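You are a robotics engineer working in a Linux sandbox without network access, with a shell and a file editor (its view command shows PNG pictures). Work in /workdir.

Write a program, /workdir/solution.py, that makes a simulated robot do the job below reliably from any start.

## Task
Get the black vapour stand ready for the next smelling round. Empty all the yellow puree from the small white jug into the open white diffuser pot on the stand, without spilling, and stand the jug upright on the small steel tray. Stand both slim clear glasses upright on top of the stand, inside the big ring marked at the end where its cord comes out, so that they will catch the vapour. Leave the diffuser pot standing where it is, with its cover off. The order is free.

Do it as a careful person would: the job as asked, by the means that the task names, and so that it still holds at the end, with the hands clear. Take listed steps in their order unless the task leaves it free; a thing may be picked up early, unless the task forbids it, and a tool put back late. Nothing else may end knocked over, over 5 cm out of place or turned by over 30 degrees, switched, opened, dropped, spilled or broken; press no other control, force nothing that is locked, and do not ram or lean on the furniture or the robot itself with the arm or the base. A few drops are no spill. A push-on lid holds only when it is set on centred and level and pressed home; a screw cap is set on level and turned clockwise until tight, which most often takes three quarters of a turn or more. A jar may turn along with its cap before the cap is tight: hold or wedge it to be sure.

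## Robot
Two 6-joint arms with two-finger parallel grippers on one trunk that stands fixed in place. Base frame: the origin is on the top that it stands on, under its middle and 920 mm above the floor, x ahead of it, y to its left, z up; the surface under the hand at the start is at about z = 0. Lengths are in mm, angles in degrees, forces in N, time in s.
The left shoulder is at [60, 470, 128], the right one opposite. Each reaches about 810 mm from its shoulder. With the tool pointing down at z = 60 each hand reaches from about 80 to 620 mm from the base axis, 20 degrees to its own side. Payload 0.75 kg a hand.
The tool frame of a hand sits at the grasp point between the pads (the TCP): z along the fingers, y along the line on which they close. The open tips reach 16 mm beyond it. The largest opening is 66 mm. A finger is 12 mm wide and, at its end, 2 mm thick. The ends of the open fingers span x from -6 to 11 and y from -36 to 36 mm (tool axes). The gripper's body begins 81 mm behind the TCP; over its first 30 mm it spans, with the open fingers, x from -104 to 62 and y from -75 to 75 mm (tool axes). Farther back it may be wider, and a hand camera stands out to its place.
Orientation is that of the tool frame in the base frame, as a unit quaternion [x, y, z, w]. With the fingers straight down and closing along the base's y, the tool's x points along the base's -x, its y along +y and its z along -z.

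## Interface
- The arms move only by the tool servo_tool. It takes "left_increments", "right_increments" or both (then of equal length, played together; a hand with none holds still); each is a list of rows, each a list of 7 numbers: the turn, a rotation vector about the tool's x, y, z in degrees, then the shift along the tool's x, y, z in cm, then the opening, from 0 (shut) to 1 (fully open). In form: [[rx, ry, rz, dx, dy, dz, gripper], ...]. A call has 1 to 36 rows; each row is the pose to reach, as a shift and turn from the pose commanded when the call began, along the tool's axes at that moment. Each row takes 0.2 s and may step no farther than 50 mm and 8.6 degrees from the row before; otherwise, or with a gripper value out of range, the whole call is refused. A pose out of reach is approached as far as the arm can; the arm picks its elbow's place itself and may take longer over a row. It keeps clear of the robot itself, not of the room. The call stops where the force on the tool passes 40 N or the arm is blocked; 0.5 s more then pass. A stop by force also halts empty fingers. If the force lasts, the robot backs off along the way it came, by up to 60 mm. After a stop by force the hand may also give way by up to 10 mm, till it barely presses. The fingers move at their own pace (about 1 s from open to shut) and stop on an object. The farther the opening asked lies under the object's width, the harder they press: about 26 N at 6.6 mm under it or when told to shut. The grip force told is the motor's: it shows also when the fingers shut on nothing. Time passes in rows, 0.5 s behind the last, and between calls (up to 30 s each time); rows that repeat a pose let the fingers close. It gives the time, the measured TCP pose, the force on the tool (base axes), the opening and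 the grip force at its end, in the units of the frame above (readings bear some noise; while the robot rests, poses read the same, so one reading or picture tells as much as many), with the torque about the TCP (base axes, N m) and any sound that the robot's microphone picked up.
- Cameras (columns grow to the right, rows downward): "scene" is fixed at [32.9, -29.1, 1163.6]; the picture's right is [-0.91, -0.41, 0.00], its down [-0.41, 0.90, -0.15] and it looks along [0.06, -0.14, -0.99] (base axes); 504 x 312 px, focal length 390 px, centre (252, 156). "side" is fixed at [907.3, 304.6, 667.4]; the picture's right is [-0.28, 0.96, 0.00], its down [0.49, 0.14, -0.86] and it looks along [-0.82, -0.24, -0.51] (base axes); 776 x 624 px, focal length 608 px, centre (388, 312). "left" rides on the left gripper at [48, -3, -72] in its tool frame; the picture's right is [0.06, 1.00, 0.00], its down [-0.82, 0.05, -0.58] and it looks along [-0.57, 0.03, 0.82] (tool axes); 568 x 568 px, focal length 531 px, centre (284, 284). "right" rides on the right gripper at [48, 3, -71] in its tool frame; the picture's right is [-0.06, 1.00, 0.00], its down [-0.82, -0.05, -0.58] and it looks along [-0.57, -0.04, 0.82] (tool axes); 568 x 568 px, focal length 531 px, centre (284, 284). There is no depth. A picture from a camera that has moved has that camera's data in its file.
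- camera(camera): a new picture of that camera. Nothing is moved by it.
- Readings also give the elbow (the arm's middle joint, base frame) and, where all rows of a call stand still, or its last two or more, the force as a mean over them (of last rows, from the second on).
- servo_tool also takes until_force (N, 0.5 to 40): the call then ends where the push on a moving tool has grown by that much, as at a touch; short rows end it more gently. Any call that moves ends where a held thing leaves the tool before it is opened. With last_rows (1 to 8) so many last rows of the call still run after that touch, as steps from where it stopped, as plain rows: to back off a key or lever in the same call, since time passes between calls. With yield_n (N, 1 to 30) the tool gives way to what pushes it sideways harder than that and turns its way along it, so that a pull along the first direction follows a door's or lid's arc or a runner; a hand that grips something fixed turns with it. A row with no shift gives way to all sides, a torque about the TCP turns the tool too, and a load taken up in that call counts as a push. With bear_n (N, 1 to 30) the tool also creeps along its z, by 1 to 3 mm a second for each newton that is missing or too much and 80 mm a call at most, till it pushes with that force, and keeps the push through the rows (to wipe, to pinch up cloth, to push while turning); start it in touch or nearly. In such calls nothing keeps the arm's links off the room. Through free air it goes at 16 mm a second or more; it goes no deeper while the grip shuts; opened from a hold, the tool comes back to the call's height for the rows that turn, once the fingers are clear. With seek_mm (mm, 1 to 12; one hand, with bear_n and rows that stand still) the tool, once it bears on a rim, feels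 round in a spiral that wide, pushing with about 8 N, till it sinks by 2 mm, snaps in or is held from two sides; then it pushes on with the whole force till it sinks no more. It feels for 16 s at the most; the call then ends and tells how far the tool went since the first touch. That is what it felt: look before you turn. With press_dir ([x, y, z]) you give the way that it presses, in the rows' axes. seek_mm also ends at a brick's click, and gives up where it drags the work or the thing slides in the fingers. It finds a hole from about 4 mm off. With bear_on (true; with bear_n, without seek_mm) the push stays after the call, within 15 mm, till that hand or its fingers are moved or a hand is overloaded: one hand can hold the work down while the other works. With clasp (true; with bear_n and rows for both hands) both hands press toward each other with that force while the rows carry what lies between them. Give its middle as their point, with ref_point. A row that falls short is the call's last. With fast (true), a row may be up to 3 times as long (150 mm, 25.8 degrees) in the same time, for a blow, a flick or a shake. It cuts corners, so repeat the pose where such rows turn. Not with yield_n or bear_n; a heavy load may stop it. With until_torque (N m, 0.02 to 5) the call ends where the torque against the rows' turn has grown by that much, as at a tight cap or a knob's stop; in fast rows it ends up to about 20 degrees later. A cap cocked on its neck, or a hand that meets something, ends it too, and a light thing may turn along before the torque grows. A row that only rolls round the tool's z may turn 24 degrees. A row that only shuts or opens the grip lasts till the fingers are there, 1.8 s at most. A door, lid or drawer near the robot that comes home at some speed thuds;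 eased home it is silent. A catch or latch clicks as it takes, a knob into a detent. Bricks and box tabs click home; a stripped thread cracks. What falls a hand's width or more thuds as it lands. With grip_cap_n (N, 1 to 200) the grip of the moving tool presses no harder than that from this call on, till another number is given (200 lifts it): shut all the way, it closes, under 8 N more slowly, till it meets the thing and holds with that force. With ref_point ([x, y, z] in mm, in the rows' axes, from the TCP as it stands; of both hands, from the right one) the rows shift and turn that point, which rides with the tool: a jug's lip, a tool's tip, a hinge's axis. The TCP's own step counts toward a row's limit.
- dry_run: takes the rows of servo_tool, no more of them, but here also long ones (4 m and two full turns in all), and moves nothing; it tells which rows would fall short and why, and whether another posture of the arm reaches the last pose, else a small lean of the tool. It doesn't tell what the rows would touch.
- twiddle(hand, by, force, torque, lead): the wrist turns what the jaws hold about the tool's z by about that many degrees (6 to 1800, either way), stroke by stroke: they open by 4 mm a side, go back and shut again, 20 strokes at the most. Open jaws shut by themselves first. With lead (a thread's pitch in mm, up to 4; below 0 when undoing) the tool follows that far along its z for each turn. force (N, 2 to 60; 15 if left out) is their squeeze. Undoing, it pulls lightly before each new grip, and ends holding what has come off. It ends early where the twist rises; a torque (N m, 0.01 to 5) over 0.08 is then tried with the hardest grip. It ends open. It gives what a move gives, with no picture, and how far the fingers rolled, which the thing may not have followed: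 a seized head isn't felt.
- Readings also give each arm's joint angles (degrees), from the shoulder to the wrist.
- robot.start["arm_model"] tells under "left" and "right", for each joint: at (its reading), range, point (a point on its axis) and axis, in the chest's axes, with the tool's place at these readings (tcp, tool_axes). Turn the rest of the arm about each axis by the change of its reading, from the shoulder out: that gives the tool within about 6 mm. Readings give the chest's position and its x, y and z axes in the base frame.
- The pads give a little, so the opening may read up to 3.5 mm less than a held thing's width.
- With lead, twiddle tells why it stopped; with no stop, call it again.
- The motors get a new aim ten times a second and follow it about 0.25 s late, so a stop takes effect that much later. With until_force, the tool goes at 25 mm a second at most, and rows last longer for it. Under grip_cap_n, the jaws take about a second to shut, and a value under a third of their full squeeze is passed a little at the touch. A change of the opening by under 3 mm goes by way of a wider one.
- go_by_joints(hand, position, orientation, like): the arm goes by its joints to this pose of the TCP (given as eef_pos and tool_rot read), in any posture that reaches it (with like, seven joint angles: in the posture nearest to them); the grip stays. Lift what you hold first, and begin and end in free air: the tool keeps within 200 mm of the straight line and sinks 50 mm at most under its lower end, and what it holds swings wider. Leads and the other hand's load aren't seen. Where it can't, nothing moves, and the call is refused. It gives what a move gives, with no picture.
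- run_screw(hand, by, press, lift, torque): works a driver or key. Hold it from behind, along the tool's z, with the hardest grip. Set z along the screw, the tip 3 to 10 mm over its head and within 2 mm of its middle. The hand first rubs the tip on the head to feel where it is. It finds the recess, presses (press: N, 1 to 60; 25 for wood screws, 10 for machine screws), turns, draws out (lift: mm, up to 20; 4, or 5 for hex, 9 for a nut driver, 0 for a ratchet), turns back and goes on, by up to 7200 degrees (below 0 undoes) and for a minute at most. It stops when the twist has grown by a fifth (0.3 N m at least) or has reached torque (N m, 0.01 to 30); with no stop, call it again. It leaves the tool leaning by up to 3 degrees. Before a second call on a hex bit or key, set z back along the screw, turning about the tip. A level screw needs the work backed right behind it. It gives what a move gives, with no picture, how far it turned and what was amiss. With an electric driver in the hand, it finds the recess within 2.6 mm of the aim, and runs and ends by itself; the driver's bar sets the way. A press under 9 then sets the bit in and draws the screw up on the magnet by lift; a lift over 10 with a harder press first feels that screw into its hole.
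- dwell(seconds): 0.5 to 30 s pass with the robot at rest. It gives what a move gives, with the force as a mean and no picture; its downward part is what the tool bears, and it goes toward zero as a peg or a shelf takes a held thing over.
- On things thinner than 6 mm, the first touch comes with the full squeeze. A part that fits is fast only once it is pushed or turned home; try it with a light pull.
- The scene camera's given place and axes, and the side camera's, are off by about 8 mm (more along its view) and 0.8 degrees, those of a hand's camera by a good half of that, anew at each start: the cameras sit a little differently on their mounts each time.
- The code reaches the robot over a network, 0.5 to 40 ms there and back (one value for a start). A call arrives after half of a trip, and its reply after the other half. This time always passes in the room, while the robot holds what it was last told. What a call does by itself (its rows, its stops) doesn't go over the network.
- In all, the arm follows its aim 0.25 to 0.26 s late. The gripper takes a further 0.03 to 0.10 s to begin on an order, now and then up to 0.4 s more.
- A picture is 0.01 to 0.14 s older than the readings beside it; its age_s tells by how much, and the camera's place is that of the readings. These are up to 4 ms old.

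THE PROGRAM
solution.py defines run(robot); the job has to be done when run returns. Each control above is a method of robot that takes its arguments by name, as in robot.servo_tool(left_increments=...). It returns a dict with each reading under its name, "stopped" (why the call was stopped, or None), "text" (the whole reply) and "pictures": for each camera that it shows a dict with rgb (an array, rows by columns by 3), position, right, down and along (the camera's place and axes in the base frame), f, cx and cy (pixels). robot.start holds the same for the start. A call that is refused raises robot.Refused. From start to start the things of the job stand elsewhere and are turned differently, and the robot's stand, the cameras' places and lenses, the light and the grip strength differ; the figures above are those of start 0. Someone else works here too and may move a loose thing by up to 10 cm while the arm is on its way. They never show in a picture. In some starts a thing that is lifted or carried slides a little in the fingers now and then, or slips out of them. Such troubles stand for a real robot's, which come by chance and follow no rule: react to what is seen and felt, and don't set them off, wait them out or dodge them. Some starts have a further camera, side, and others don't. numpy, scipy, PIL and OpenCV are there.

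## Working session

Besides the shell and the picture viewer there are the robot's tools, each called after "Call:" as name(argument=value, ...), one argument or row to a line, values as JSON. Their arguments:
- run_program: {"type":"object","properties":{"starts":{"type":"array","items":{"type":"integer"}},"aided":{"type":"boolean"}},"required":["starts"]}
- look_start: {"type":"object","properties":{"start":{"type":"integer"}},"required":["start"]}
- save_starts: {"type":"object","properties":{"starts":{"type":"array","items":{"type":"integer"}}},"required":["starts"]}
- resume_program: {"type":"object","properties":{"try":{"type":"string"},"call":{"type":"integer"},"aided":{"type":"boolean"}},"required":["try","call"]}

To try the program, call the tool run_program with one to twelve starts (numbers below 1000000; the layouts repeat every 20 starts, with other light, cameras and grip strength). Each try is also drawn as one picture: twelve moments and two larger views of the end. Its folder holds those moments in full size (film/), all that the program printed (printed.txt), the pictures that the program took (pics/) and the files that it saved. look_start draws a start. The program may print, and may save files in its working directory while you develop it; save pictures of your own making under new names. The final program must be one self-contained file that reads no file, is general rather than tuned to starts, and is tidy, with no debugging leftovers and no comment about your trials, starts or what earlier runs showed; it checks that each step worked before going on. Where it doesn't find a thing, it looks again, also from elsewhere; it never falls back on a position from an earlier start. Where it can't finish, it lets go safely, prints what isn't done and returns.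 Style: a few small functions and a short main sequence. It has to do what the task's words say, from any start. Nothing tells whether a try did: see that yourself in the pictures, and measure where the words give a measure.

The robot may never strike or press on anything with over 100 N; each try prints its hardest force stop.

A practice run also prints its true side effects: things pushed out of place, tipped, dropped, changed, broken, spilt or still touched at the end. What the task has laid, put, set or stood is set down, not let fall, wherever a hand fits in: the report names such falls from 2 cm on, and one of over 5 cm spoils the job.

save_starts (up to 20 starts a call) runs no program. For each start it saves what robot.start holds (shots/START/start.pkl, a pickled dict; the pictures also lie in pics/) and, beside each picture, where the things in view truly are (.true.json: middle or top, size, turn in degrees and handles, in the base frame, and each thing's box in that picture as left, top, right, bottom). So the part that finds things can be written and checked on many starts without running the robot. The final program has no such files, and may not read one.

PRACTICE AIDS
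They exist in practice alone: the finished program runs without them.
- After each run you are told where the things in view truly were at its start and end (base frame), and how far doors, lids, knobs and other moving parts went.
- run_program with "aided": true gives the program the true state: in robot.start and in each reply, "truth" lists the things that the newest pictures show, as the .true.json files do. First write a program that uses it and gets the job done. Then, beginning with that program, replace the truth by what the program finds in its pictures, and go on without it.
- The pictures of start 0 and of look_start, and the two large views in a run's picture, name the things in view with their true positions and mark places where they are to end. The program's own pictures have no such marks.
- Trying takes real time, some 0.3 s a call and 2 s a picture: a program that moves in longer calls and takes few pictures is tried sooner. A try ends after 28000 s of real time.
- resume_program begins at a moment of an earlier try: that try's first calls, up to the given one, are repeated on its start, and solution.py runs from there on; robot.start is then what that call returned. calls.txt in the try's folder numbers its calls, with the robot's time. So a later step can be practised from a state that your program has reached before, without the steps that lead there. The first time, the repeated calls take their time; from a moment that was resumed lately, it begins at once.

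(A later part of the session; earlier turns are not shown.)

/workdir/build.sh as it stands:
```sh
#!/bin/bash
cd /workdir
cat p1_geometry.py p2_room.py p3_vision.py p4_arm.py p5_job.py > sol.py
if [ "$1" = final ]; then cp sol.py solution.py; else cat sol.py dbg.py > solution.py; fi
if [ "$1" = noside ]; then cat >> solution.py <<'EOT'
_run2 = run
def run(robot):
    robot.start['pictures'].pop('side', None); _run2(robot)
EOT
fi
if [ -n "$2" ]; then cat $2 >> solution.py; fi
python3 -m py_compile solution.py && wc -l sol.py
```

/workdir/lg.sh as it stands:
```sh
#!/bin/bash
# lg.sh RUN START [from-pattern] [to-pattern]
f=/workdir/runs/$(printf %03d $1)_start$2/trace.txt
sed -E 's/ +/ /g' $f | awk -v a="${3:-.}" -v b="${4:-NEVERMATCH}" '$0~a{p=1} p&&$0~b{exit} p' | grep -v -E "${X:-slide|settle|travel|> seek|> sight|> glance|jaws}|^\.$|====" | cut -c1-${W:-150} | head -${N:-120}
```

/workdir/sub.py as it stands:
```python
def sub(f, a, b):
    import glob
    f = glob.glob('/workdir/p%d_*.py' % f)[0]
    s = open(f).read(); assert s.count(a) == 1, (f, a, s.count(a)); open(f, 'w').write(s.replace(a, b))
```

Call:
run_program(
  starts=[411,415,416,417,418,419,407,401],
  aided=true,
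)

```text
start 411: the program ran to its end; ended at 271 s after 237 calls; force stops 0; side effects: none; picture: runs/057_start411/film.png
truly, at the start (base frame, mm): milk jug middle [38.0, -167.0, 50.0], turned -64.0 degrees; mist diffuser middle [289.0, 99.0, 114.0], turned -2.0 degrees; catch tray top [230.0, -220.0, 4.0], turned -122.0 degrees; aroma glass middle [49.0, 88.0, 49.0], turned 7.0 degrees; second vapour ring top [296.0, 23.0, 75.0], turned -90.0 degrees; aroma glass middle [142.0, 173.0, 49.0], turned 143.0 degrees; black photo camera middle [275.0, -568.0, 56.0], turned -165.0 degrees; diffuser cover middle [480.0, 330.0, 52.0], turned -90.0 degrees; pencil middle [280.0, 625.0, 4.0], turned -2.0 degrees; black tasting cup middle [585.0, 506.0, 50.0], turned -90.0 degrees; pear juice test tube middle [592.0, 387.0, 54.0], turned -92.0 degrees; black vapour stand cord middle [456.0, -486.0, -48.0]; pear juice test tube middle [607.0, -496.0, 54.0], turned -91.0 degrees; water test tube middle [591.0, 359.0, 54.0], turned -92.0 degrees; grinder catch tray middle [230.0, -220.0, 7.0], turned -122.0 degrees; water test tube middle [607.0, -524.0, 54.0], turned -91.0 degrees
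truly, at the end (base frame, mm): milk jug middle [38.0, -167.0, 50.0], turned -64.0 degrees; mist diffuser middle [289.0, 99.0, 114.0], turned -2.0 degrees; catch tray top [230.0, -220.0, 4.0], turned -122.0 degrees; aroma glass middle [297.0, -26.0, 124.0], turned -135.0 degrees; second vapour ring top [296.0, 23.0, 75.0], turned -90.0 degrees; aroma glass middle [234.0, 12.0, 124.0], turned -134.0 degrees; black photo camera middle [275.0, -568.0, 56.0], turned -165.0 degrees; diffuser cover middle [480.0, 330.0, 52.0], turned -90.0 degrees; pencil middle [280.0, 625.0, 4.0], turned -2.0 degrees; first mist switch middle [187.0, 230.0, 30.0], turned to -0.0 degrees (shut 0.0, open 50.0); black vapour stand cord middle [456.0, -486.0, -48.0]; black tasting cup middle [585.0, 506.0, 50.0], turned -90.0 degrees; pear juice test tube middle [607.0, -496.0, 54.0], turned -91.0 degrees; pear juice test tube middle [592.0, 387.0, 54.0], turned -92.0 degrees; water test tube middle [607.0, -524.0, 54.0], turned -91.0 degrees; water test tube middle [606.0, -551.0, 54.0], turned -91.0 degrees
truly, parts that move: second mist switch turns from 0 (shut) to 50 (open) degrees: -0 at the start, -0 to -0 on the way, -0 at the end; first mist switch turns from 0 (shut) to 50 (open) degrees: -0 at the start, -0 to -0 on the way, -0 at the end
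stand the first glass in the ring: the first glass is not in the fingers
stand the second glass in the ring: the second glass is not in the fingers
All done.

start 415: the program ran to its end; ended at 277 s after 253 calls; force stops 0; side effects: none; picture: runs/057_start415/film.png
truly, at the start (base frame, mm): milk jug middle [3.0, -153.0, 50.0], turned -62.0 degrees; mist diffuser middle [345.0, 43.0, 114.0], turned -177.0 degrees; catch tray top [256.0, -237.0, 4.0], turned -87.0 degrees; aroma glass middle [143.0, 108.0, 49.0], turned 22.0 degrees; second vapour ring top [296.0, 23.0, 75.0], turned -90.0 degrees; aroma glass middle [91.0, 226.0, 49.0], turned -127.0 degrees; black photo camera middle [275.0, -568.0, 56.0], turned -165.0 degrees; diffuser cover middle [480.0, 330.0, 52.0], turned -90.0 degrees; pencil middle [280.0, 625.0, 4.0], turned -2.0 degrees; grinder catch tray middle [256.0, -237.0, 7.0], turned -87.0 degrees; black tasting cup middle [585.0, 506.0, 50.0], turned -90.0 degrees; black vapour stand cord middle [456.0, -486.0, -48.0]; pear juice test tube middle [592.0, 387.0, 54.0], turned -92.0 degrees; pear juice test tube middle [607.0, -496.0, 54.0], turned -91.0 degrees; water test tube middle [607.0, -524.0, 54.0], turned -91.0 degrees; water test tube middle [591.0, 359.0, 54.0], turned -92.0 degrees
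truly, at the end (base frame, mm): milk jug middle [3.0, -153.0, 50.0], turned -62.0 degrees; mist diffuser middle [345.0, 43.0, 114.0], turned -177.0 degrees; catch tray top [256.0, -237.0, 4.0], turned -87.0 degrees; aroma glass middle [263.0, 63.0, 124.0], turned 35.0 degrees; second vapour ring top [296.0, 23.0, 75.0], turned -90.0 degrees; aroma glass middle [293.0, -28.0, 124.0], turned -113.0 degrees; black photo camera middle [275.0, -568.0, 56.0], turned -165.0 degrees; diffuser cover middle [480.0, 330.0, 52.0], turned -90.0 degrees; pencil middle [280.0, 625.0, 4.0], turned -2.0 degrees; black tasting cup middle [585.0, 506.0, 50.0], turned -90.0 degrees; grinder catch tray middle [256.0, -237.0, 7.0], turned -87.0 degrees; pear juice test tube middle [592.0, 387.0, 54.0], turned -92.0 degrees; black vapour stand cord middle [456.0, -486.0, -48.0]; water test tube middle [591.0, 359.0, 54.0], turned -92.0 degrees; pear juice test tube middle [607.0, -496.0, 54.0], turned -91.0 degrees; water test tube middle [607.0, -524.0, 54.0], turned -91.0 degrees
truly, parts that move: second mist switch turns from 0 (shut) to 50 (open) degrees: -0 at the start, -0 to -0 on the way, -0 at the end; first mist switch turns from 0 (shut) to 50 (open) degrees: -0 at the start, -0 to -0 on the way, -0 at the end
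stand the first glass in the ring: the first glass is not in the fingers
stand the second glass in the ring: the second glass is not in the fingers
All done.

start 416: the program ran to its end; ended at 345 s after 294 calls; force stops 0; side effects: none; picture: runs/057_start416/film.png
truly, at the start (base frame, mm): milk jug middle [111.0, -120.0, 50.0], turned 14.0 degrees; mist diffuser middle [327.0, 182.0, 114.0], turned -27.0 degrees; catch tray top [260.0, -110.0, 4.0], turned -90.0 degrees; aroma glass middle [80.0, 84.0, 49.0], turned 53.0 degrees; second vapour ring top [296.0, 123.0, 75.0], turned -90.0 degrees; aroma glass middle [129.0, 240.0, 49.0], turned 16.0 degrees; black photo camera middle [275.0, -468.0, 56.0], turned -165.0 degrees; diffuser cover middle [480.0, 430.0, 52.0], turned -90.0 degrees; first mist switch middle [187.0, 330.0, 30.0], turned to -0.0 degrees (shut 0.0, open 50.0); black vapour stand middle [296.0, 230.0, 43.0], turned -90.0 degrees; water test tube middle [591.0, 459.0, 54.0], turned -92.0 degrees; water test tube middle [590.0, 432.0, 54.0], turned -92.0 degrees; pear juice test tube middle [592.0, 487.0, 54.0], turned -92.0 degrees; water test tube middle [606.0, -451.0, 54.0], turned -91.0 degrees; water test tube middle [607.0, -424.0, 54.0], turned -91.0 degrees; black vapour stand cord middle [456.0, -386.0, -48.0]
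truly, at the end (base frame, mm): milk jug middle [111.0, -120.0, 50.0], turned 14.0 degrees; mist diffuser middle [327.0, 182.0, 114.0], turned -27.0 degrees; catch tray top [260.0, -110.0, 4.0], turned -90.0 degrees; aroma glass middle [282.0, 75.0, 124.0], turned 93.0 degrees; second vapour ring top [296.0, 123.0, 75.0], turned -90.0 degrees; aroma glass middle [233.0, 135.0, 124.0], turned 178.0 degrees; black photo camera middle [275.0, -468.0, 56.0], turned -165.0 degrees; diffuser cover middle [480.0, 430.0, 52.0], turned -90.0 degrees; first mist switch middle [187.0, 330.0, 30.0], turned to -0.0 degrees (shut 0.0, open 50.0); black vapour stand middle [296.0, 230.0, 43.0], turned -90.0 degrees; water test tube middle [591.0, 459.0, 54.0], turned -92.0 degrees; pear juice test tube middle [592.0, 487.0, 54.0], turned -92.0 degrees; water test tube middle [590.0, 432.0, 54.0], turned -92.0 degrees; water test tube middle [606.0, -451.0, 54.0], turned -91.0 degrees; water test tube middle [607.0, -424.0, 54.0], turned -91.0 degrees; lime syrup test tube middle [614.0, 458.0, 54.0], turned -92.0 degrees
truly, parts that move: first mist switch turns from 0 (shut) to 50 (open) degrees: -0 at the start, -0 to -0 on the way, -0 at the end; second mist switch turns from 0 (shut) to 50 (open) degrees: -0 at the start, -0 to -0 on the way, -0 at the end
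stand the first glass in the ring: the first glass is not in the fingers
stand the second glass in the ring: the second glass is not in the fingers
All done.

start 417: the program ran to its end; ended at 269 s after 241 calls; force stops 0; side effects: aroma glass was dropped, not set down; aroma glass was dropped, not set down; picture: runs/057_start417/film.png
truly, at the start (base frame, mm): milk jug middle [111.0, -137.0, 50.0], turned -159.0 degrees; mist diffuser middle [328.0, 116.0, 114.0], turned -159.0 degrees; catch tray top [268.0, -73.0, 4.0], turned 1.0 degrees; aroma glass middle [80.0, 62.0, 49.0], turned 130.0 degrees; second vapour ring top [296.0, 123.0, 75.0], turned -90.0 degrees; aroma glass middle [118.0, 255.0, 49.0], turned 80.0 degrees; black photo camera middle [275.0, -468.0, 56.0], turned -165.0 degrees; diffuser cover middle [480.0, 430.0, 52.0], turned -90.0 degrees; first mist switch middle [187.0, 330.0, 30.0], turned to -0.0 degrees (shut 0.0, open 50.0); black vapour stand middle [296.0, 230.0, 43.0], turned -90.0 degrees; water test tube middle [591.0, 459.0, 54.0], turned -92.0 degrees; pear juice test tube middle [592.0, 487.0, 54.0], turned -92.0 degrees; water test tube middle [590.0, 432.0, 54.0], turned -92.0 degrees; water test tube middle [606.0, -451.0, 54.0], turned -91.0 degrees; pencil middle [280.0, 725.0, 4.0], turned -2.0 degrees; water test tube middle [607.0, -424.0, 54.0], turned -91.0 degrees
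truly, at the end (base frame, mm): milk jug middle [111.0, -137.0, 50.0], turned -159.0 degrees; mist diffuser middle [328.0, 116.0, 114.0], turned -159.0 degrees; catch tray top [268.0, -73.0, 4.0], turned 1.0 degrees; aroma glass middle [249.0, 146.0, 124.0], turned -12.0 degrees; second vapour ring top [296.0, 123.0, 75.0], turned -90.0 degrees; aroma glass middle [299.0, 185.0, 124.0], turned 82.0 degrees; black photo camera middle [275.0, -468.0, 56.0], turned -165.0 degrees; diffuser cover middle [480.0, 430.0, 52.0], turned -90.0 degrees; first mist switch middle [187.0, 330.0, 30.0], turned to -0.0 degrees (shut 0.0, open 50.0); black vapour stand middle [296.0, 230.0, 43.0], turned -90.0 degrees; water test tube middle [591.0, 459.0, 54.0], turned -92.0 degrees; water test tube middle [590.0, 432.0, 54.0], turned -92.0 degrees; pear juice test tube middle [592.0, 487.0, 54.0], turned -92.0 degrees; water test tube middle [606.0, -451.0, 54.0], turned -91.0 degrees; water test tube middle [607.0, -424.0, 54.0], turned -91.0 degrees; black vapour stand cord middle [456.0, -386.0, -48.0]
truly, parts that move: first mist switch turns from 0 (shut) to 50 (open) degrees: -0 at the start, -0 to -0 on the way, -0 at the end; second mist switch turns from 0 (shut) to 50 (open) degrees: -0 at the start, -0 to -0 on the way, -0 at the end
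stand the first glass in the ring: the first glass is not in the fingers
stand the second glass in the ring: the second glass is not in the fingers
All done.

start 418: the program ran to its end; ended at 829 s after 717 calls; force stops 0; side effects: aroma glass tipped; aroma glass was dropped, not set down; aroma glass was let fall 12 cm into its place; picture: runs/057_start418/film.png
truly, at the start (base frame, mm): milk jug middle [94.0, -136.0, 50.0], turned -144.0 degrees; mist diffuser middle [295.0, 40.0, 114.0], turned 125.0 degrees; catch tray top [260.0, -261.0, 4.0], turned -5.0 degrees; aroma glass middle [141.0, 12.0, 49.0], turned -61.0 degrees; second vapour ring top [296.0, 73.0, 75.0], turned -90.0 degrees; aroma glass middle [37.0, 188.0, 49.0], turned 13.0 degrees; black photo camera middle [275.0, -518.0, 56.0], turned -165.0 degrees; diffuser cover middle [480.0, 380.0, 52.0], turned -90.0 degrees; pencil middle [280.0, 675.0, 4.0], turned -2.0 degrees; grinder catch tray middle [260.0, -261.0, 7.0], turned -5.0 degrees; pear juice test tube middle [592.0, 437.0, 54.0], turned -92.0 degrees; water test tube middle [591.0, 409.0, 54.0], turned -92.0 degrees; water test tube middle [590.0, 382.0, 54.0], turned -92.0 degrees; black vapour stand middle [296.0, 180.0, 43.0], turned -90.0 degrees; black vapour stand cord middle [456.0, -436.0, -48.0]; water test tube middle [607.0, -474.0, 54.0], turned -91.0 degrees
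truly, at the end (base frame, mm): milk jug middle [94.0, -136.0, 50.0], turned -144.0 degrees; mist diffuser middle [295.0, 40.0, 114.0], turned 125.0 degrees; catch tray top [260.0, -261.0, 4.0], turned -5.0 degrees; aroma glass middle [401.0, 98.0, 93.0], turned 97.0 degrees; second vapour ring top [296.0, 73.0, 75.0], turned -90.0 degrees; aroma glass middle [241.0, 105.0, 124.0], turned -66.0 degrees; black photo camera middle [275.0, -518.0, 56.0], turned -165.0 degrees; diffuser cover middle [480.0, 380.0, 52.0], turned -90.0 degrees; pencil middle [280.0, 675.0, 4.0], turned -2.0 degrees; grinder catch tray middle [260.0, -261.0, 7.0], turned -5.0 degrees; black vapour stand middle [296.0, 180.0, 43.0], turned -90.0 degrees; black vapour stand cord middle [456.0, -436.0, -48.0]; water test tube middle [607.0, -474.0, 54.0], turned -91.0 degrees; water test tube middle [606.0, -501.0, 54.0], turned -91.0 degrees; pear juice test tube middle [607.0, -446.0, 54.0], turned -91.0 degrees; lime syrup test tube middle [629.0, -474.0, 54.0], turned -91.0 degrees
truly, parts that move: second mist switch turns from 0 (shut) to 50 (open) degrees: -0 at the start, -0 to -0 on the way, -0 at the end; first mist switch turns from 0 (shut) to 50 (open) degrees: -0 at the start, -0 to -0 on the way, -0 at the end
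stand the first glass in the ring: the first glass is not in the fingers
stand the second glass in the ring: the second glass is not in the fingers
stand the second glass in the ring: the second glass is not seen where it was
stand the second glass in the ring: the second glass is not seen where it was
stand the second glass in the ring: the second glass is not seen where it was
stand the second glass in the ring: the second glass is not seen where it was
stand the second glass in the ring: the second glass is not seen where it was
stand the second glass in the ring: the second glass is not seen where it was
stand the second glass in the ring: the second glass is not seen where it was
stand the second glass in the ring: the second glass is not seen where it was
stand the second glass in the ring: the second glass is not seen where it was
stand the second glass in the ring: the second glass is not seen where it was
stand the second glass in the ring: the second glass is not seen where it was
Not done: stand the second glass in the ring

start 419: the program ran to its end; ended at 239 s after 215 calls; force stops 0; side effects: aroma glass was let fall 5 cm into its place; picture: runs/057_start419/film.png
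truly, at the start (base frame, mm): milk jug middle [109.0, -228.0, 50.0], turned 89.0 degrees; mist diffuser middle [283.0, 101.0, 114.0], turned 143.0 degrees; catch tray top [253.0, -260.0, 4.0], turned -26.0 degrees; aroma glass middle [97.0, -33.0, 49.0], turned -160.0 degrees; second vapour ring top [296.0, 23.0, 75.0], turned -90.0 degrees; aroma glass middle [85.0, 55.0, 49.0], turned -50.0 degrees; diffuser cover middle [480.0, 330.0, 52.0], turned -90.0 degrees; pencil middle [280.0, 625.0, 4.0], turned -2.0 degrees; first mist switch middle [187.0, 230.0, 30.0], turned to -0.0 degrees (shut 0.0, open 50.0); black tasting cup middle [585.0, 506.0, 50.0], turned -90.0 degrees; grinder catch tray middle [253.0, -260.0, 7.0], turned -26.0 degrees; pear juice test tube middle [592.0, 387.0, 54.0], turned -92.0 degrees; water test tube middle [591.0, 359.0, 54.0], turned -92.0 degrees; water test tube middle [590.0, 332.0, 54.0], turned -92.0 degrees; cherry juice test tube middle [615.0, 386.0, 54.0], turned -92.0 degrees; lime syrup test tube middle [614.0, 358.0, 54.0], turned -92.0 degrees
truly, at the end (base frame, mm): milk jug middle [109.0, -228.0, 50.0], turned 89.0 degrees; mist diffuser middle [283.0, 101.0, 114.0], turned 143.0 degrees; catch tray top [253.0, -260.0, 4.0], turned -26.0 degrees; aroma glass middle [272.0, -42.0, 124.0], turned -175.0 degrees; second vapour ring top [296.0, 23.0, 75.0], turned -90.0 degrees; aroma glass middle [239.0, 35.0, 124.0], turned -43.0 degrees; black photo camera middle [275.0, -568.0, 56.0], turned -165.0 degrees; diffuser cover middle [480.0, 330.0, 52.0], turned -90.0 degrees; pencil middle [280.0, 625.0, 4.0], turned -2.0 degrees; grinder catch tray middle [253.0, -260.0, 7.0], turned -26.0 degrees; black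 vapour stand cord middle [456.0, -486.0, -48.0]; pear juice test tube middle [607.0, -496.0, 54.0], turned -91.0 degrees; first mist switch middle [187.0, 230.0, 30.0], turned to -0.0 degrees (shut 0.0, open 50.0); black tasting cup middle [585.0, 506.0, 50.0], turned -90.0 degrees; water test tube middle [607.0, -524.0, 54.0], turned -91.0 degrees; water test tube middle [606.0, -551.0, 54.0], turned -91.0 degrees
truly, parts that move: first mist switch turns from 0 (shut) to 50 (open) degrees: -0 at the start, -0 to -0 on the way, -0 at the end; second mist switch turns from 0 (shut) to 50 (open) degrees: -0 at the start, -0 to -0 on the way, -0 at the end
stand the first glass in the ring: the first glass is not in the fingers
stand the second glass in the ring: the second glass is not in the fingers
All done.

start 407: the program ran to its end; ended at 285 s after 250 calls; force stops 0; side effects: none; picture: runs/057_start407/film.png
truly, at the start (base frame, mm): milk jug middle [43.0, 239.0, 50.0], turned -99.0 degrees; mist diffuser middle [-150.0, 129.0, 114.0], turned 121.0 degrees; catch tray top [-157.0, 366.0, 4.0], turned 169.0 degrees; aroma glass middle [10.0, 135.0, 49.0], turned 140.0 degrees; second vapour ring top [-196.0, 77.0, 75.0], turned 90.0 degrees; aroma glass middle [98.0, 70.0, 49.0], turned -67.0 degrees
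truly, at the end (base frame, mm): milk jug middle [43.0, 239.0, 50.0], turned -99.0 degrees; mist diffuser middle [-150.0, 129.0, 114.0], turned 121.0 degrees; catch tray top [-157.0, 366.0, 4.0], turned 169.0 degrees; aroma glass middle [-234.0, 123.0, 124.0], turned 94.0 degrees; second vapour ring top [-196.0, 77.0, 75.0], turned 90.0 degrees; aroma glass middle [-228.0, 44.0, 124.0], turned 145.0 degrees
truly, parts that move: second mist switch turns from 0 (shut) to 50 (open) degrees: -0 at the start, -0 to -0 on the way, -0 at the end; first mist switch turns from 0 (shut) to 50 (open) degrees: -0 at the start, -0 to -0 on the way, -0 at the end
stand the first glass in the ring: the first glass is not in the fingers
stand the second glass in the ring: the second glass is not in the fingers
All done.

start 401: the program ran to its end; ended at 292 s after 249 calls; force stops 0; side effects: aroma glass was dropped, not set down; aroma glass was dropped, not set down; picture: runs/057_start401/film.png
truly, at the start (base frame, mm): milk jug middle [-6.0, -165.0, 50.0], turned -90.0 degrees; mist diffuser middle [259.0, -14.0, 114.0], turned -148.0 degrees; catch tray top [209.0, -333.0, 4.0], turned 2.0 degrees; aroma glass middle [73.0, 90.0, 49.0], turned -7.0 degrees; second vapour ring top [296.0, 23.0, 75.0], turned -90.0 degrees; aroma glass middle [59.0, 186.0, 49.0], turned -73.0 degrees; black photo camera middle [275.0, -568.0, 56.0], turned -165.0 degrees; diffuser cover middle [480.0, 330.0, 52.0], turned -90.0 degrees; pencil middle [280.0, 625.0, 4.0], turned -2.0 degrees; grinder catch tray middle [209.0, -333.0, 7.0], turned 2.0 degrees; black tasting cup middle [585.0, 506.0, 50.0], turned -90.0 degrees; black vapour stand cord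 middle [456.0, -486.0, -48.0]; pear juice test tube middle [592.0, 387.0, 54.0], turned -92.0 degrees; pear juice test tube middle [607.0, -496.0, 54.0], turned -91.0 degrees; water test tube middle [607.0, -524.0, 54.0], turned -91.0 degrees; water test tube middle [591.0, 359.0, 54.0], turned -92.0 degrees
truly, at the end (base frame, mm): milk jug middle [-6.0, -165.0, 50.0], turned -90.0 degrees; mist diffuser middle [259.0, -14.0, 114.0], turned -148.0 degrees; catch tray top [209.0, -333.0, 4.0], turned 2.0 degrees; aroma glass middle [342.0, 45.0, 124.0], turned -169.0 degrees; second vapour ring top [296.0, 23.0, 75.0], turned -90.0 degrees; aroma glass middle [255.0, 68.0, 124.0], turned 161.0 degrees; black photo camera middle [275.0, -568.0, 56.0], turned -165.0 degrees; pencil middle [280.0, 625.0, 4.0], turned -2.0 degrees; grinder catch tray middle [209.0, -333.0, 7.0], turned 2.0 degrees; black vapour stand cord middle [456.0, -486.0, -48.0]; pear juice test tube middle [607.0, -496.0, 54.0], turned -91.0 degrees; water test tube middle [607.0, -524.0, 54.0], turned -91.0 degrees; water test tube middle [606.0, -551.0, 54.0], turned -91.0 degrees; cherry juice test tube middle [630.0, -497.0, 54.0], turned -91.0 degrees; lime syrup test tube middle [629.0, -524.0, 54.0], turned -91.0 degrees; lime syrup test tube middle [629.0, -552.0, 54.0], turned -91.0 degrees
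truly, parts that move: second mist switch turns from 0 (shut) to 50 (open) degrees: -0 at the start, -0 to -0 on the way, -0 at the end; first mist switch turns from 0 (shut) to 50 (open) degrees: -0 at the start, -0 to -0 on the way, -0 at the end
stand the first glass in the ring: the first glass is not in the fingers
stand the second glass in the ring: the second glass is not in the fingers
All done.
```

```bash
cd /workdir; W=210 N=42 X='slide|settle|travel|> seek|> sight|glance|jaws|\] pot' ./lg.sh 57 418 'DROP second'; echo; W=150 N=40 X='slide|settle|travel|> seek|> sight|glance|jaws|search|refine' ./lg.sh 57 419 'DROP second'
```

```text
 199 346 #169 DROP second glass (331.2 109.3 162.2 y-137 t6.0) tilt 10.455002914308153
 200 348 #170 TEXT heard: thud
 203 352 #172 ! put the second glass is not in the fingers
 203 352 #172 ! move_glass the second glass is not in the fingers
stand the second glass in the ring: the second glass is not in the fingers
 203 352 #172 > let_go left
 206 355 #174 > find second glass
 208 358 #176 TRUTH aroma glass (401.0, 98.0, 93.0) 97.0 93
 208 358 #176 search [left@39] glass arr3297 -> [[0.33 (369.8 118.5 75.0 y0 t0.0)] [0.32 (279.2 112.7 75.0 y0 t0.0)] [0.28 (382.6 106.2 75.0 y0 t0.0)]]
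 208 360 #176 search [left@39] lying glass arr896 -> [[0.40 (152.2 118.1 20.5 y105 t92.4)] [0.39 (233.0 61.9 95.5 y106 t92.4)] [0.36 (194.4 110.5 95.5 y120 t92.4)]]
 217 373 #183 search [right@40] glass arr317 -> [[0.19 (198.4 69.5 0.0 y0 t0.0)] [0.14 (183.8 95.4 0.0 y0 t0.0)] [0.08 (194.8 85.4 0.0 y0 t0.0)]]
 217 373 #183 search [right@40] lying glass arr90 -> [[0.28 (210.5 95.1 20.5 y68 t92.4)] [0.20 (241.4 73.0 20.5 y-17 t92.4)] [0.20 (209.2 43.4 20.5 y-39 t92.4)]]
 224 383 #189 search [left@41] glass arr3547 -> [[0.29 (507.5 67.3 0.0 y0 t0.0)] [0.28 (522.0 8.2 0.0 y0 t0.0)] [0.26 (355.9 47.6 75.0 y0 t0.0)]]
 224 384 #189 search [left@41] lying glass arr963 -> [[0.49 (393.2 74.1 20.5 y177 t92.4)] [0.47 (357.1 100.7 95.5 y179 t92.4)] [0.47 (418.4 75.7 20.5 y175 t92.4)]]
 227 389 #192 search [left@42] glass arr317 -> [[0.29 (435.7 100.9 0.0 y0 t0.0)] [0.26 (431.8 69.1 0.0 y0 t0.0)] [0.26 (437.2 86.3 0.0 y0 t0.0)]]
 227 389 #192 search [left@42] lying glass arr90 -> [[0.39 (471.4 49.3 20.5 y-1 t92.4)] [0.39 (466.5 60.2 20.5 y-8 t92.4)] [0.37 (398.5 60.8 20.5 y168 t92.4)]]
 229 392 #194 search [left@43] glass arr2512 -> [[0.30 (322.1 -164.5 0.0 y0 t0.0)] [0.29 (425.3 -120.7 0.0 y0 t0.0)] [0.22 (328.7 -100.2 0.0 y0 t0.0)]]
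 229 393 #194 search [left@43] lying glass arr671 -> [[0.40 (340.3 -41.1 20.5 y60 t92.4)] [0.39 (334.7 -90.0 20.5 y-62 t92.4)] [0.39 (267.8 -146.4 20.5 y-127 t92.4)]]
 234 401 #199 search [right@44] glass arr317 -> [[0.31 (340.2 -59.5 0.0 y0 t0.0)] [0.23 (326.0 -55.7 0.0 y0 t0.0)] [0.22 (311.2 -61.5 0.0 y0 t0.0)]]
 234 401 #199 search [right@44] lying glass arr90 -> [[0.22 (368.4 -50.7 20.5 y-1 t92.4)] [0.13 (277.3 -17.6 20.5 y99 t92.4)] [0.13 (337.7 -21.6 20.5 y95 t92.4)]]
 240 410 #204 search [left@45] glass arr3541 -> [[0.32 (428.7 101.6 0.0 y0 t0.0)] [0.29 (365.6 99.8 75.0 y0 t0.0)] [0.24 (352.1 103.5 75.0 y0 t0.0)]]
 240 411 #204 search [left@45] lying glass arr930 -> [[0.51 (357.3 102.2 95.5 y179 t92.4)] [0.51 (411.9 109.8 20.5 y175 t92.4)] [0.47 (383.8 100.1 20.5 y-177 t92.4)]]
 243 416 #207 search [left@46] glass arr317 -> [[0.39 (389.9 109.5 75.0 y0 t0.0)] [0.36 (418.1 101.2 75.0 y0 t0.0)] [0.35 (392.1 81.3 75.0 y0 t0.0)]]
 243 417 #207 search [left@46] lying glass arr90 -> [[0.63 (356.4 101.2 95.5 y178 t92.4)] [0.40 (425.6 97.8 95.5 y-3 t92.4)] [0.35 (374.1 101.4 95.5 y177 t92.4)]]
 243 419 #209 > move_glass second glass arr378 arr378
 243 425 #209 > grasp left second glass (356.4 101.2 95.5 y178 t92.4) (-8.8 1.9 87.0 y-12 t90.0) [38.1 31.4 50.4 11.1 92.8 37.8]
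 259 443 #220 refine [left@49] lying glass (356.4 101.2 95.5 y178 t92.4) [0 12 0] (18.4 0.0 49.8 y180 t92.4) -> [0.22 (356.4 102.5 95.5 y178 t92.4)]
 259 443 #220 ! sight the second glass is not seen where it was
 259 443 #220 ! grasp the second glass is not seen where it was
 259 443 #220 ! move_glass the second glass is not seen where it was
stand the second glass in the ring: the second glass is not seen where it was
 259 443 #220 > let_go left
 265 449 #224 > find second glass
 266 452 #226 search [left@50] glass arr3401 -> [[0.35 (444.1 99.4 0.0 y0 t0.0)] [0.28 (365.2 142.1 75.0 y0 t0.0)] [0.24 (366.7 113.9 75.0 y0 t0.0)]]
 266 453 #226 search [left@50] lying glass arr893 -> [[0.49 (397.8 99.5 20.5 y177 t92.4)] [0.49 (358.2 102.3 95.5 y177 t92.4)] [0.47 (415.6 98.6 20.5 y175 t92.4)]]
 271 460 #230 search [left@51] glass arr317 -> [[0.37 (445.5 97.2 0.0 y0 t0.0)] [0.31 (446.6 113.3 0.0 y0 t0.0)] [0.31 (430.3 113.3 0.0 y0 t0.0)]]
 271 460 #230 search [left@51] lying glass arr90 -> [[0.51 (476.5 115.8 20.5 y-3 t92.4)] [0.38 (399.8 138.3 20.5 y162 t92.4)] [0.29 (460.2 120.3 20.5 y52 t92.4)]]
 273 463 #232 search [left@52] glass arr481 -> [[0.26 (297.8 161.8 75.0 y0 t0.0)] [0.25 (291.5 174.6 75.0 y0 t0.0)] [0.23 (365.3 35.9 75.0 y0 t0.0)]]
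 273 464 #232 search [left@52] lying glass arr159 -> [[0.41 (389.9 103.0 95.5 y-90 t92.4)] [0.39 (316.1 -10.2 95.5 y-12 t92.4)] [0.31 (377.4 83.8 95.5 y95 t92.4)]]
 274 467 #234 search [left@53] glass arr317 -> [[0.31 (387.4 184.3 75.0 y0 t0.0)] [0.31 (392.3 144.5 75.0 y0 t0.0)] [0.28 (386.1 166.3 75.0 y0 t0.0)]]
 274 467 #234 search [left@53] lying glass arr90 -> [[0.30 (390.4 90.1 95.5 y-92 t92.4)] [0.26 (384.4 90.1 95.5 y-63 t92.4)] [0.24 (421.9 89.5 95.5 y-74 t92.4)]]
 277 472 #237 search [left@54] glass arr2007 -> [[0.31 (245.2 232.8 75.0 y0 t0.0)] [0.28 (237.6 268.9 75.0 y0 t0.0)] [0.27 (270.6 261.3 75.0 y0 t0.0)]]

 177 319 #157 DROP second glass (259.8 -49.9 153.5 y110 t14.3) tilt 13.11885980362924
 182 326 #160 ! put the second glass is not in the fingers
 182 326 #160 ! move_glass the second glass is not in the fingers
stand the second glass in the ring: the second glass is not in the fingers
 182 326 #160 > let_go right
 186 331 #162 > find second glass
 187 334 #164 TRUTH aroma glass (265.0, -44.0, 124.0) 176.0 0
 187 337 #166 > move_glass second glass arr828 arr828
 187 337 #166 > grasp right second glass (266.9 -47.9 75.0 y80 t0.0) (3.0 0.0 72.0 y180 t180.0) [ 64. 24.1 56.5 0. 99.5 -16. ]
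 203 359 #184 > lift right
 206 365 #186 > put right arr828 arr828
 207 369 #188 TRUTH aroma glass (272.0, -39.0, 207.0) -175.0 1
 207 370 #188 feel grip [ 0.3 -0.1 74.6] thing (275.3 -41.4 157.5 y89 t1.2)
 207 370 #188 > set_down right (278.0 -41.0 75.0 y90 t0.0) 16.00
 217 386 #196 > let_go right
 222 393 #200 > find second glass
 223 395 #202 TRUTH aroma glass (272.0, -42.0, 124.0) -175.0 0
 223 396 #202 > find first glass
 229 404 #207 > find second glass
All done.
 239 417 #215 END robot=(0.0 0.0 0.0 y0 t0.0) pot=(287.3 96.0 75.0 y0 t0.0) stand=(300.5 125.1 0.0 y-90 t0.0) tray=(253.3 -261.6 0.0 y153 t0.0) jug=(1
```

```bash
cd /workdir && grep -E "refine \[(left|right)|> grasp" runs/057_start418/trace.txt | sed -E 's/ +/ /g; s/\[0 12 0\] \([^)]*\)//' | cut -c1-170 | tail -24; python3 ov.py 57_418 46 49
```

```text
 185 323 #158 refine [left@37] glass (148.3 12.1 0.0 y180 t0.0) [12 12 0] (0.0 0.0 0.0 y0 t0.0) -> [0.75 (149.1 11.7 0.0 y180 t0.0)]
 188 328 #162 refine [left@38] glass (149.1 11.7 0.0 y180 t0.0) [12 12 0] (0.0 0.0 0.0 y0 t0.0) -> [0.52 (149.3 12.2 0.0 y180 t0.0)]
 243 425 #209 > grasp left second glass (356.4 101.2 95.5 y178 t92.4) (-8.8 1.9 87.0 y-12 t90.0) [38.1 31.4 50.4 11.1 92.8 37.8]
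 259 443 #220 refine [left@49] lying glass (356.4 101.2 95.5 y178 t92.4)  -> [0.22 (356.4 102.5 95.5 y178 t92.4)]
 299 542 #259 > grasp left second glass (359.0 101.7 95.5 y179 t92.4) (-8.8 1.9 87.0 y-12 t90.0) [37.9 31.9 49.7 11.1 93.1 37.8]
 316 576 #269 refine [left@62] lying glass (359.0 101.7 95.5 y179 t92.4)  -> [0.21 (359.3 107.1 95.5 y175 t92.4)]
 397 800 #345 > grasp left second glass (357.4 102.4 95.5 y178 t92.4) (-8.8 1.9 87.0 y-12 t90.0) [38. 31.7 49.9 11.1 93.1 37.2]
 415 836 #356 refine [left@84] lying glass (357.4 102.4 95.5 y178 t92.4)  -> [0.22 (357.3 98.3 95.5 y-179 t92.4)]
 469 988 #406 > grasp left second glass (358.1 102.2 95.5 y178 t92.4) (-8.8 1.9 87.0 y-12 t90.0) [38. 31.9 49.7 11.1 93.2 37.3]
 482 1014 #416 refine [left@98] lying glass (358.1 102.2 95.5 y178 t92.4)  -> [0.23 (358.0 99.7 95.5 y180 t92.4)]
 492 1049 #427 > grasp left second glass (357.7 102.4 95.5 y177 t92.4) (-8.8 1.9 87.0 y-12 t90.0) [38.1 32.2 49.1 11.2 93.6 36.6]
 505 1077 #435 refine [left@103] lying glass (357.7 102.4 95.5 y177 t92.4)  -> [0.22 (357.9 104.9 95.5 y176 t92.4)]
 517 1120 #448 > grasp left second glass (356.4 101.9 95.5 y178 t92.4) (-8.8 1.9 87.0 y-12 t90.0) [38.1 31.4 50.5 11.1 92.8 37.6]
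 531 1152 #457 refine [left@109] lying glass (356.4 101.9 95.5 y178 t92.4)  -> [0.22 (356.5 104.4 95.5 y177 t92.4)]
 564 1251 #488 > grasp left second glass (357.4 102.9 95.5 y178 t92.4) (-8.8 1.9 87.0 y-12 t90.0) [38. 31.8 49.8 11.1 93.2 36.9]
 580 1285 #500 refine [left@119] lying glass (357.4 102.9 95.5 y178 t92.4)  -> [0.22 (357.3 98.2 95.5 y-179 t92.4)]
 618 1392 #537 > grasp left second glass (357.2 102.5 95.5 y178 t92.4) (-8.8 1.9 87.0 y-12 t90.0) [38. 31.5 50.3 11.1 92.9 37.4]
 635 1416 #548 refine [left@132] lying glass (357.2 102.5 95.5 y178 t92.4)  -> [0.22 (357.2 98.4 95.5 y-179 t92.4)]
 731 1653 #638 > grasp left second glass (357.9 102.3 95.5 y178 t92.4) (-8.8 1.9 87.0 y-12 t90.0) [38. 32. 49.4 11.1 93.4 37. ]
 749 1691 #650 refine [left@155] lying glass (357.9 102.3 95.5 y178 t92.4)  -> [0.22 (357.8 100.4 95.5 y179 t92.4)]
 759 1725 #661 > grasp left second glass (357.8 101.4 95.5 y178 t92.4) (-8.8 1.9 87.0 y-12 t90.0) [38. 31.8 49.8 11.1 93.1 37.6]
 772 1752 #669 refine [left@160] lying glass (357.8 101.4 95.5 y178 t92.4)  -> [0.20 (357.9 105.1 95.5 y175 t92.4)]
 804 1839 #700 > grasp left second glass (357.0 102.2 95.5 y178 t92.4) (-8.8 1.9 87.0 y-12 t90.0) [38. 31.4 50.4 11.1 92.8 37.6]
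 820 1859 #710 refine [left@170] lying glass (357.0 102.2 95.5 y178 t92.4)  -> [0.22 (357.1 103.2 95.5 y177 t92.4)]
```

View /workdir/v/ov.png

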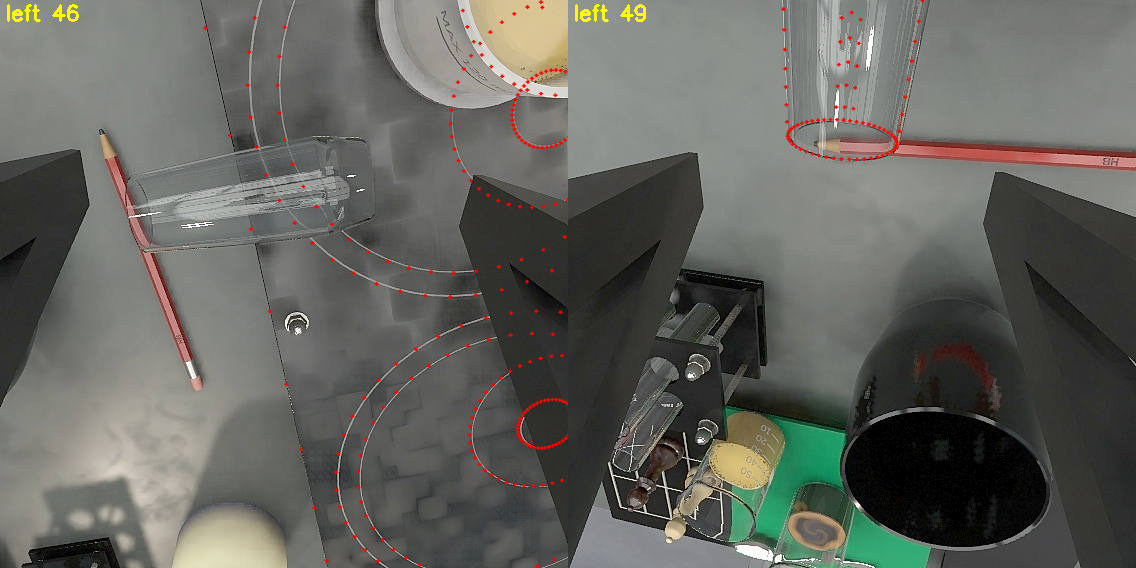

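```bash
cd /workdir && python3 -c "
from sub import sub
sub(5, \"'lying glass': .24\", \"'lying glass': .16\")" && ./build.sh debug emul3.py
```

```text
1381 sol.py
```

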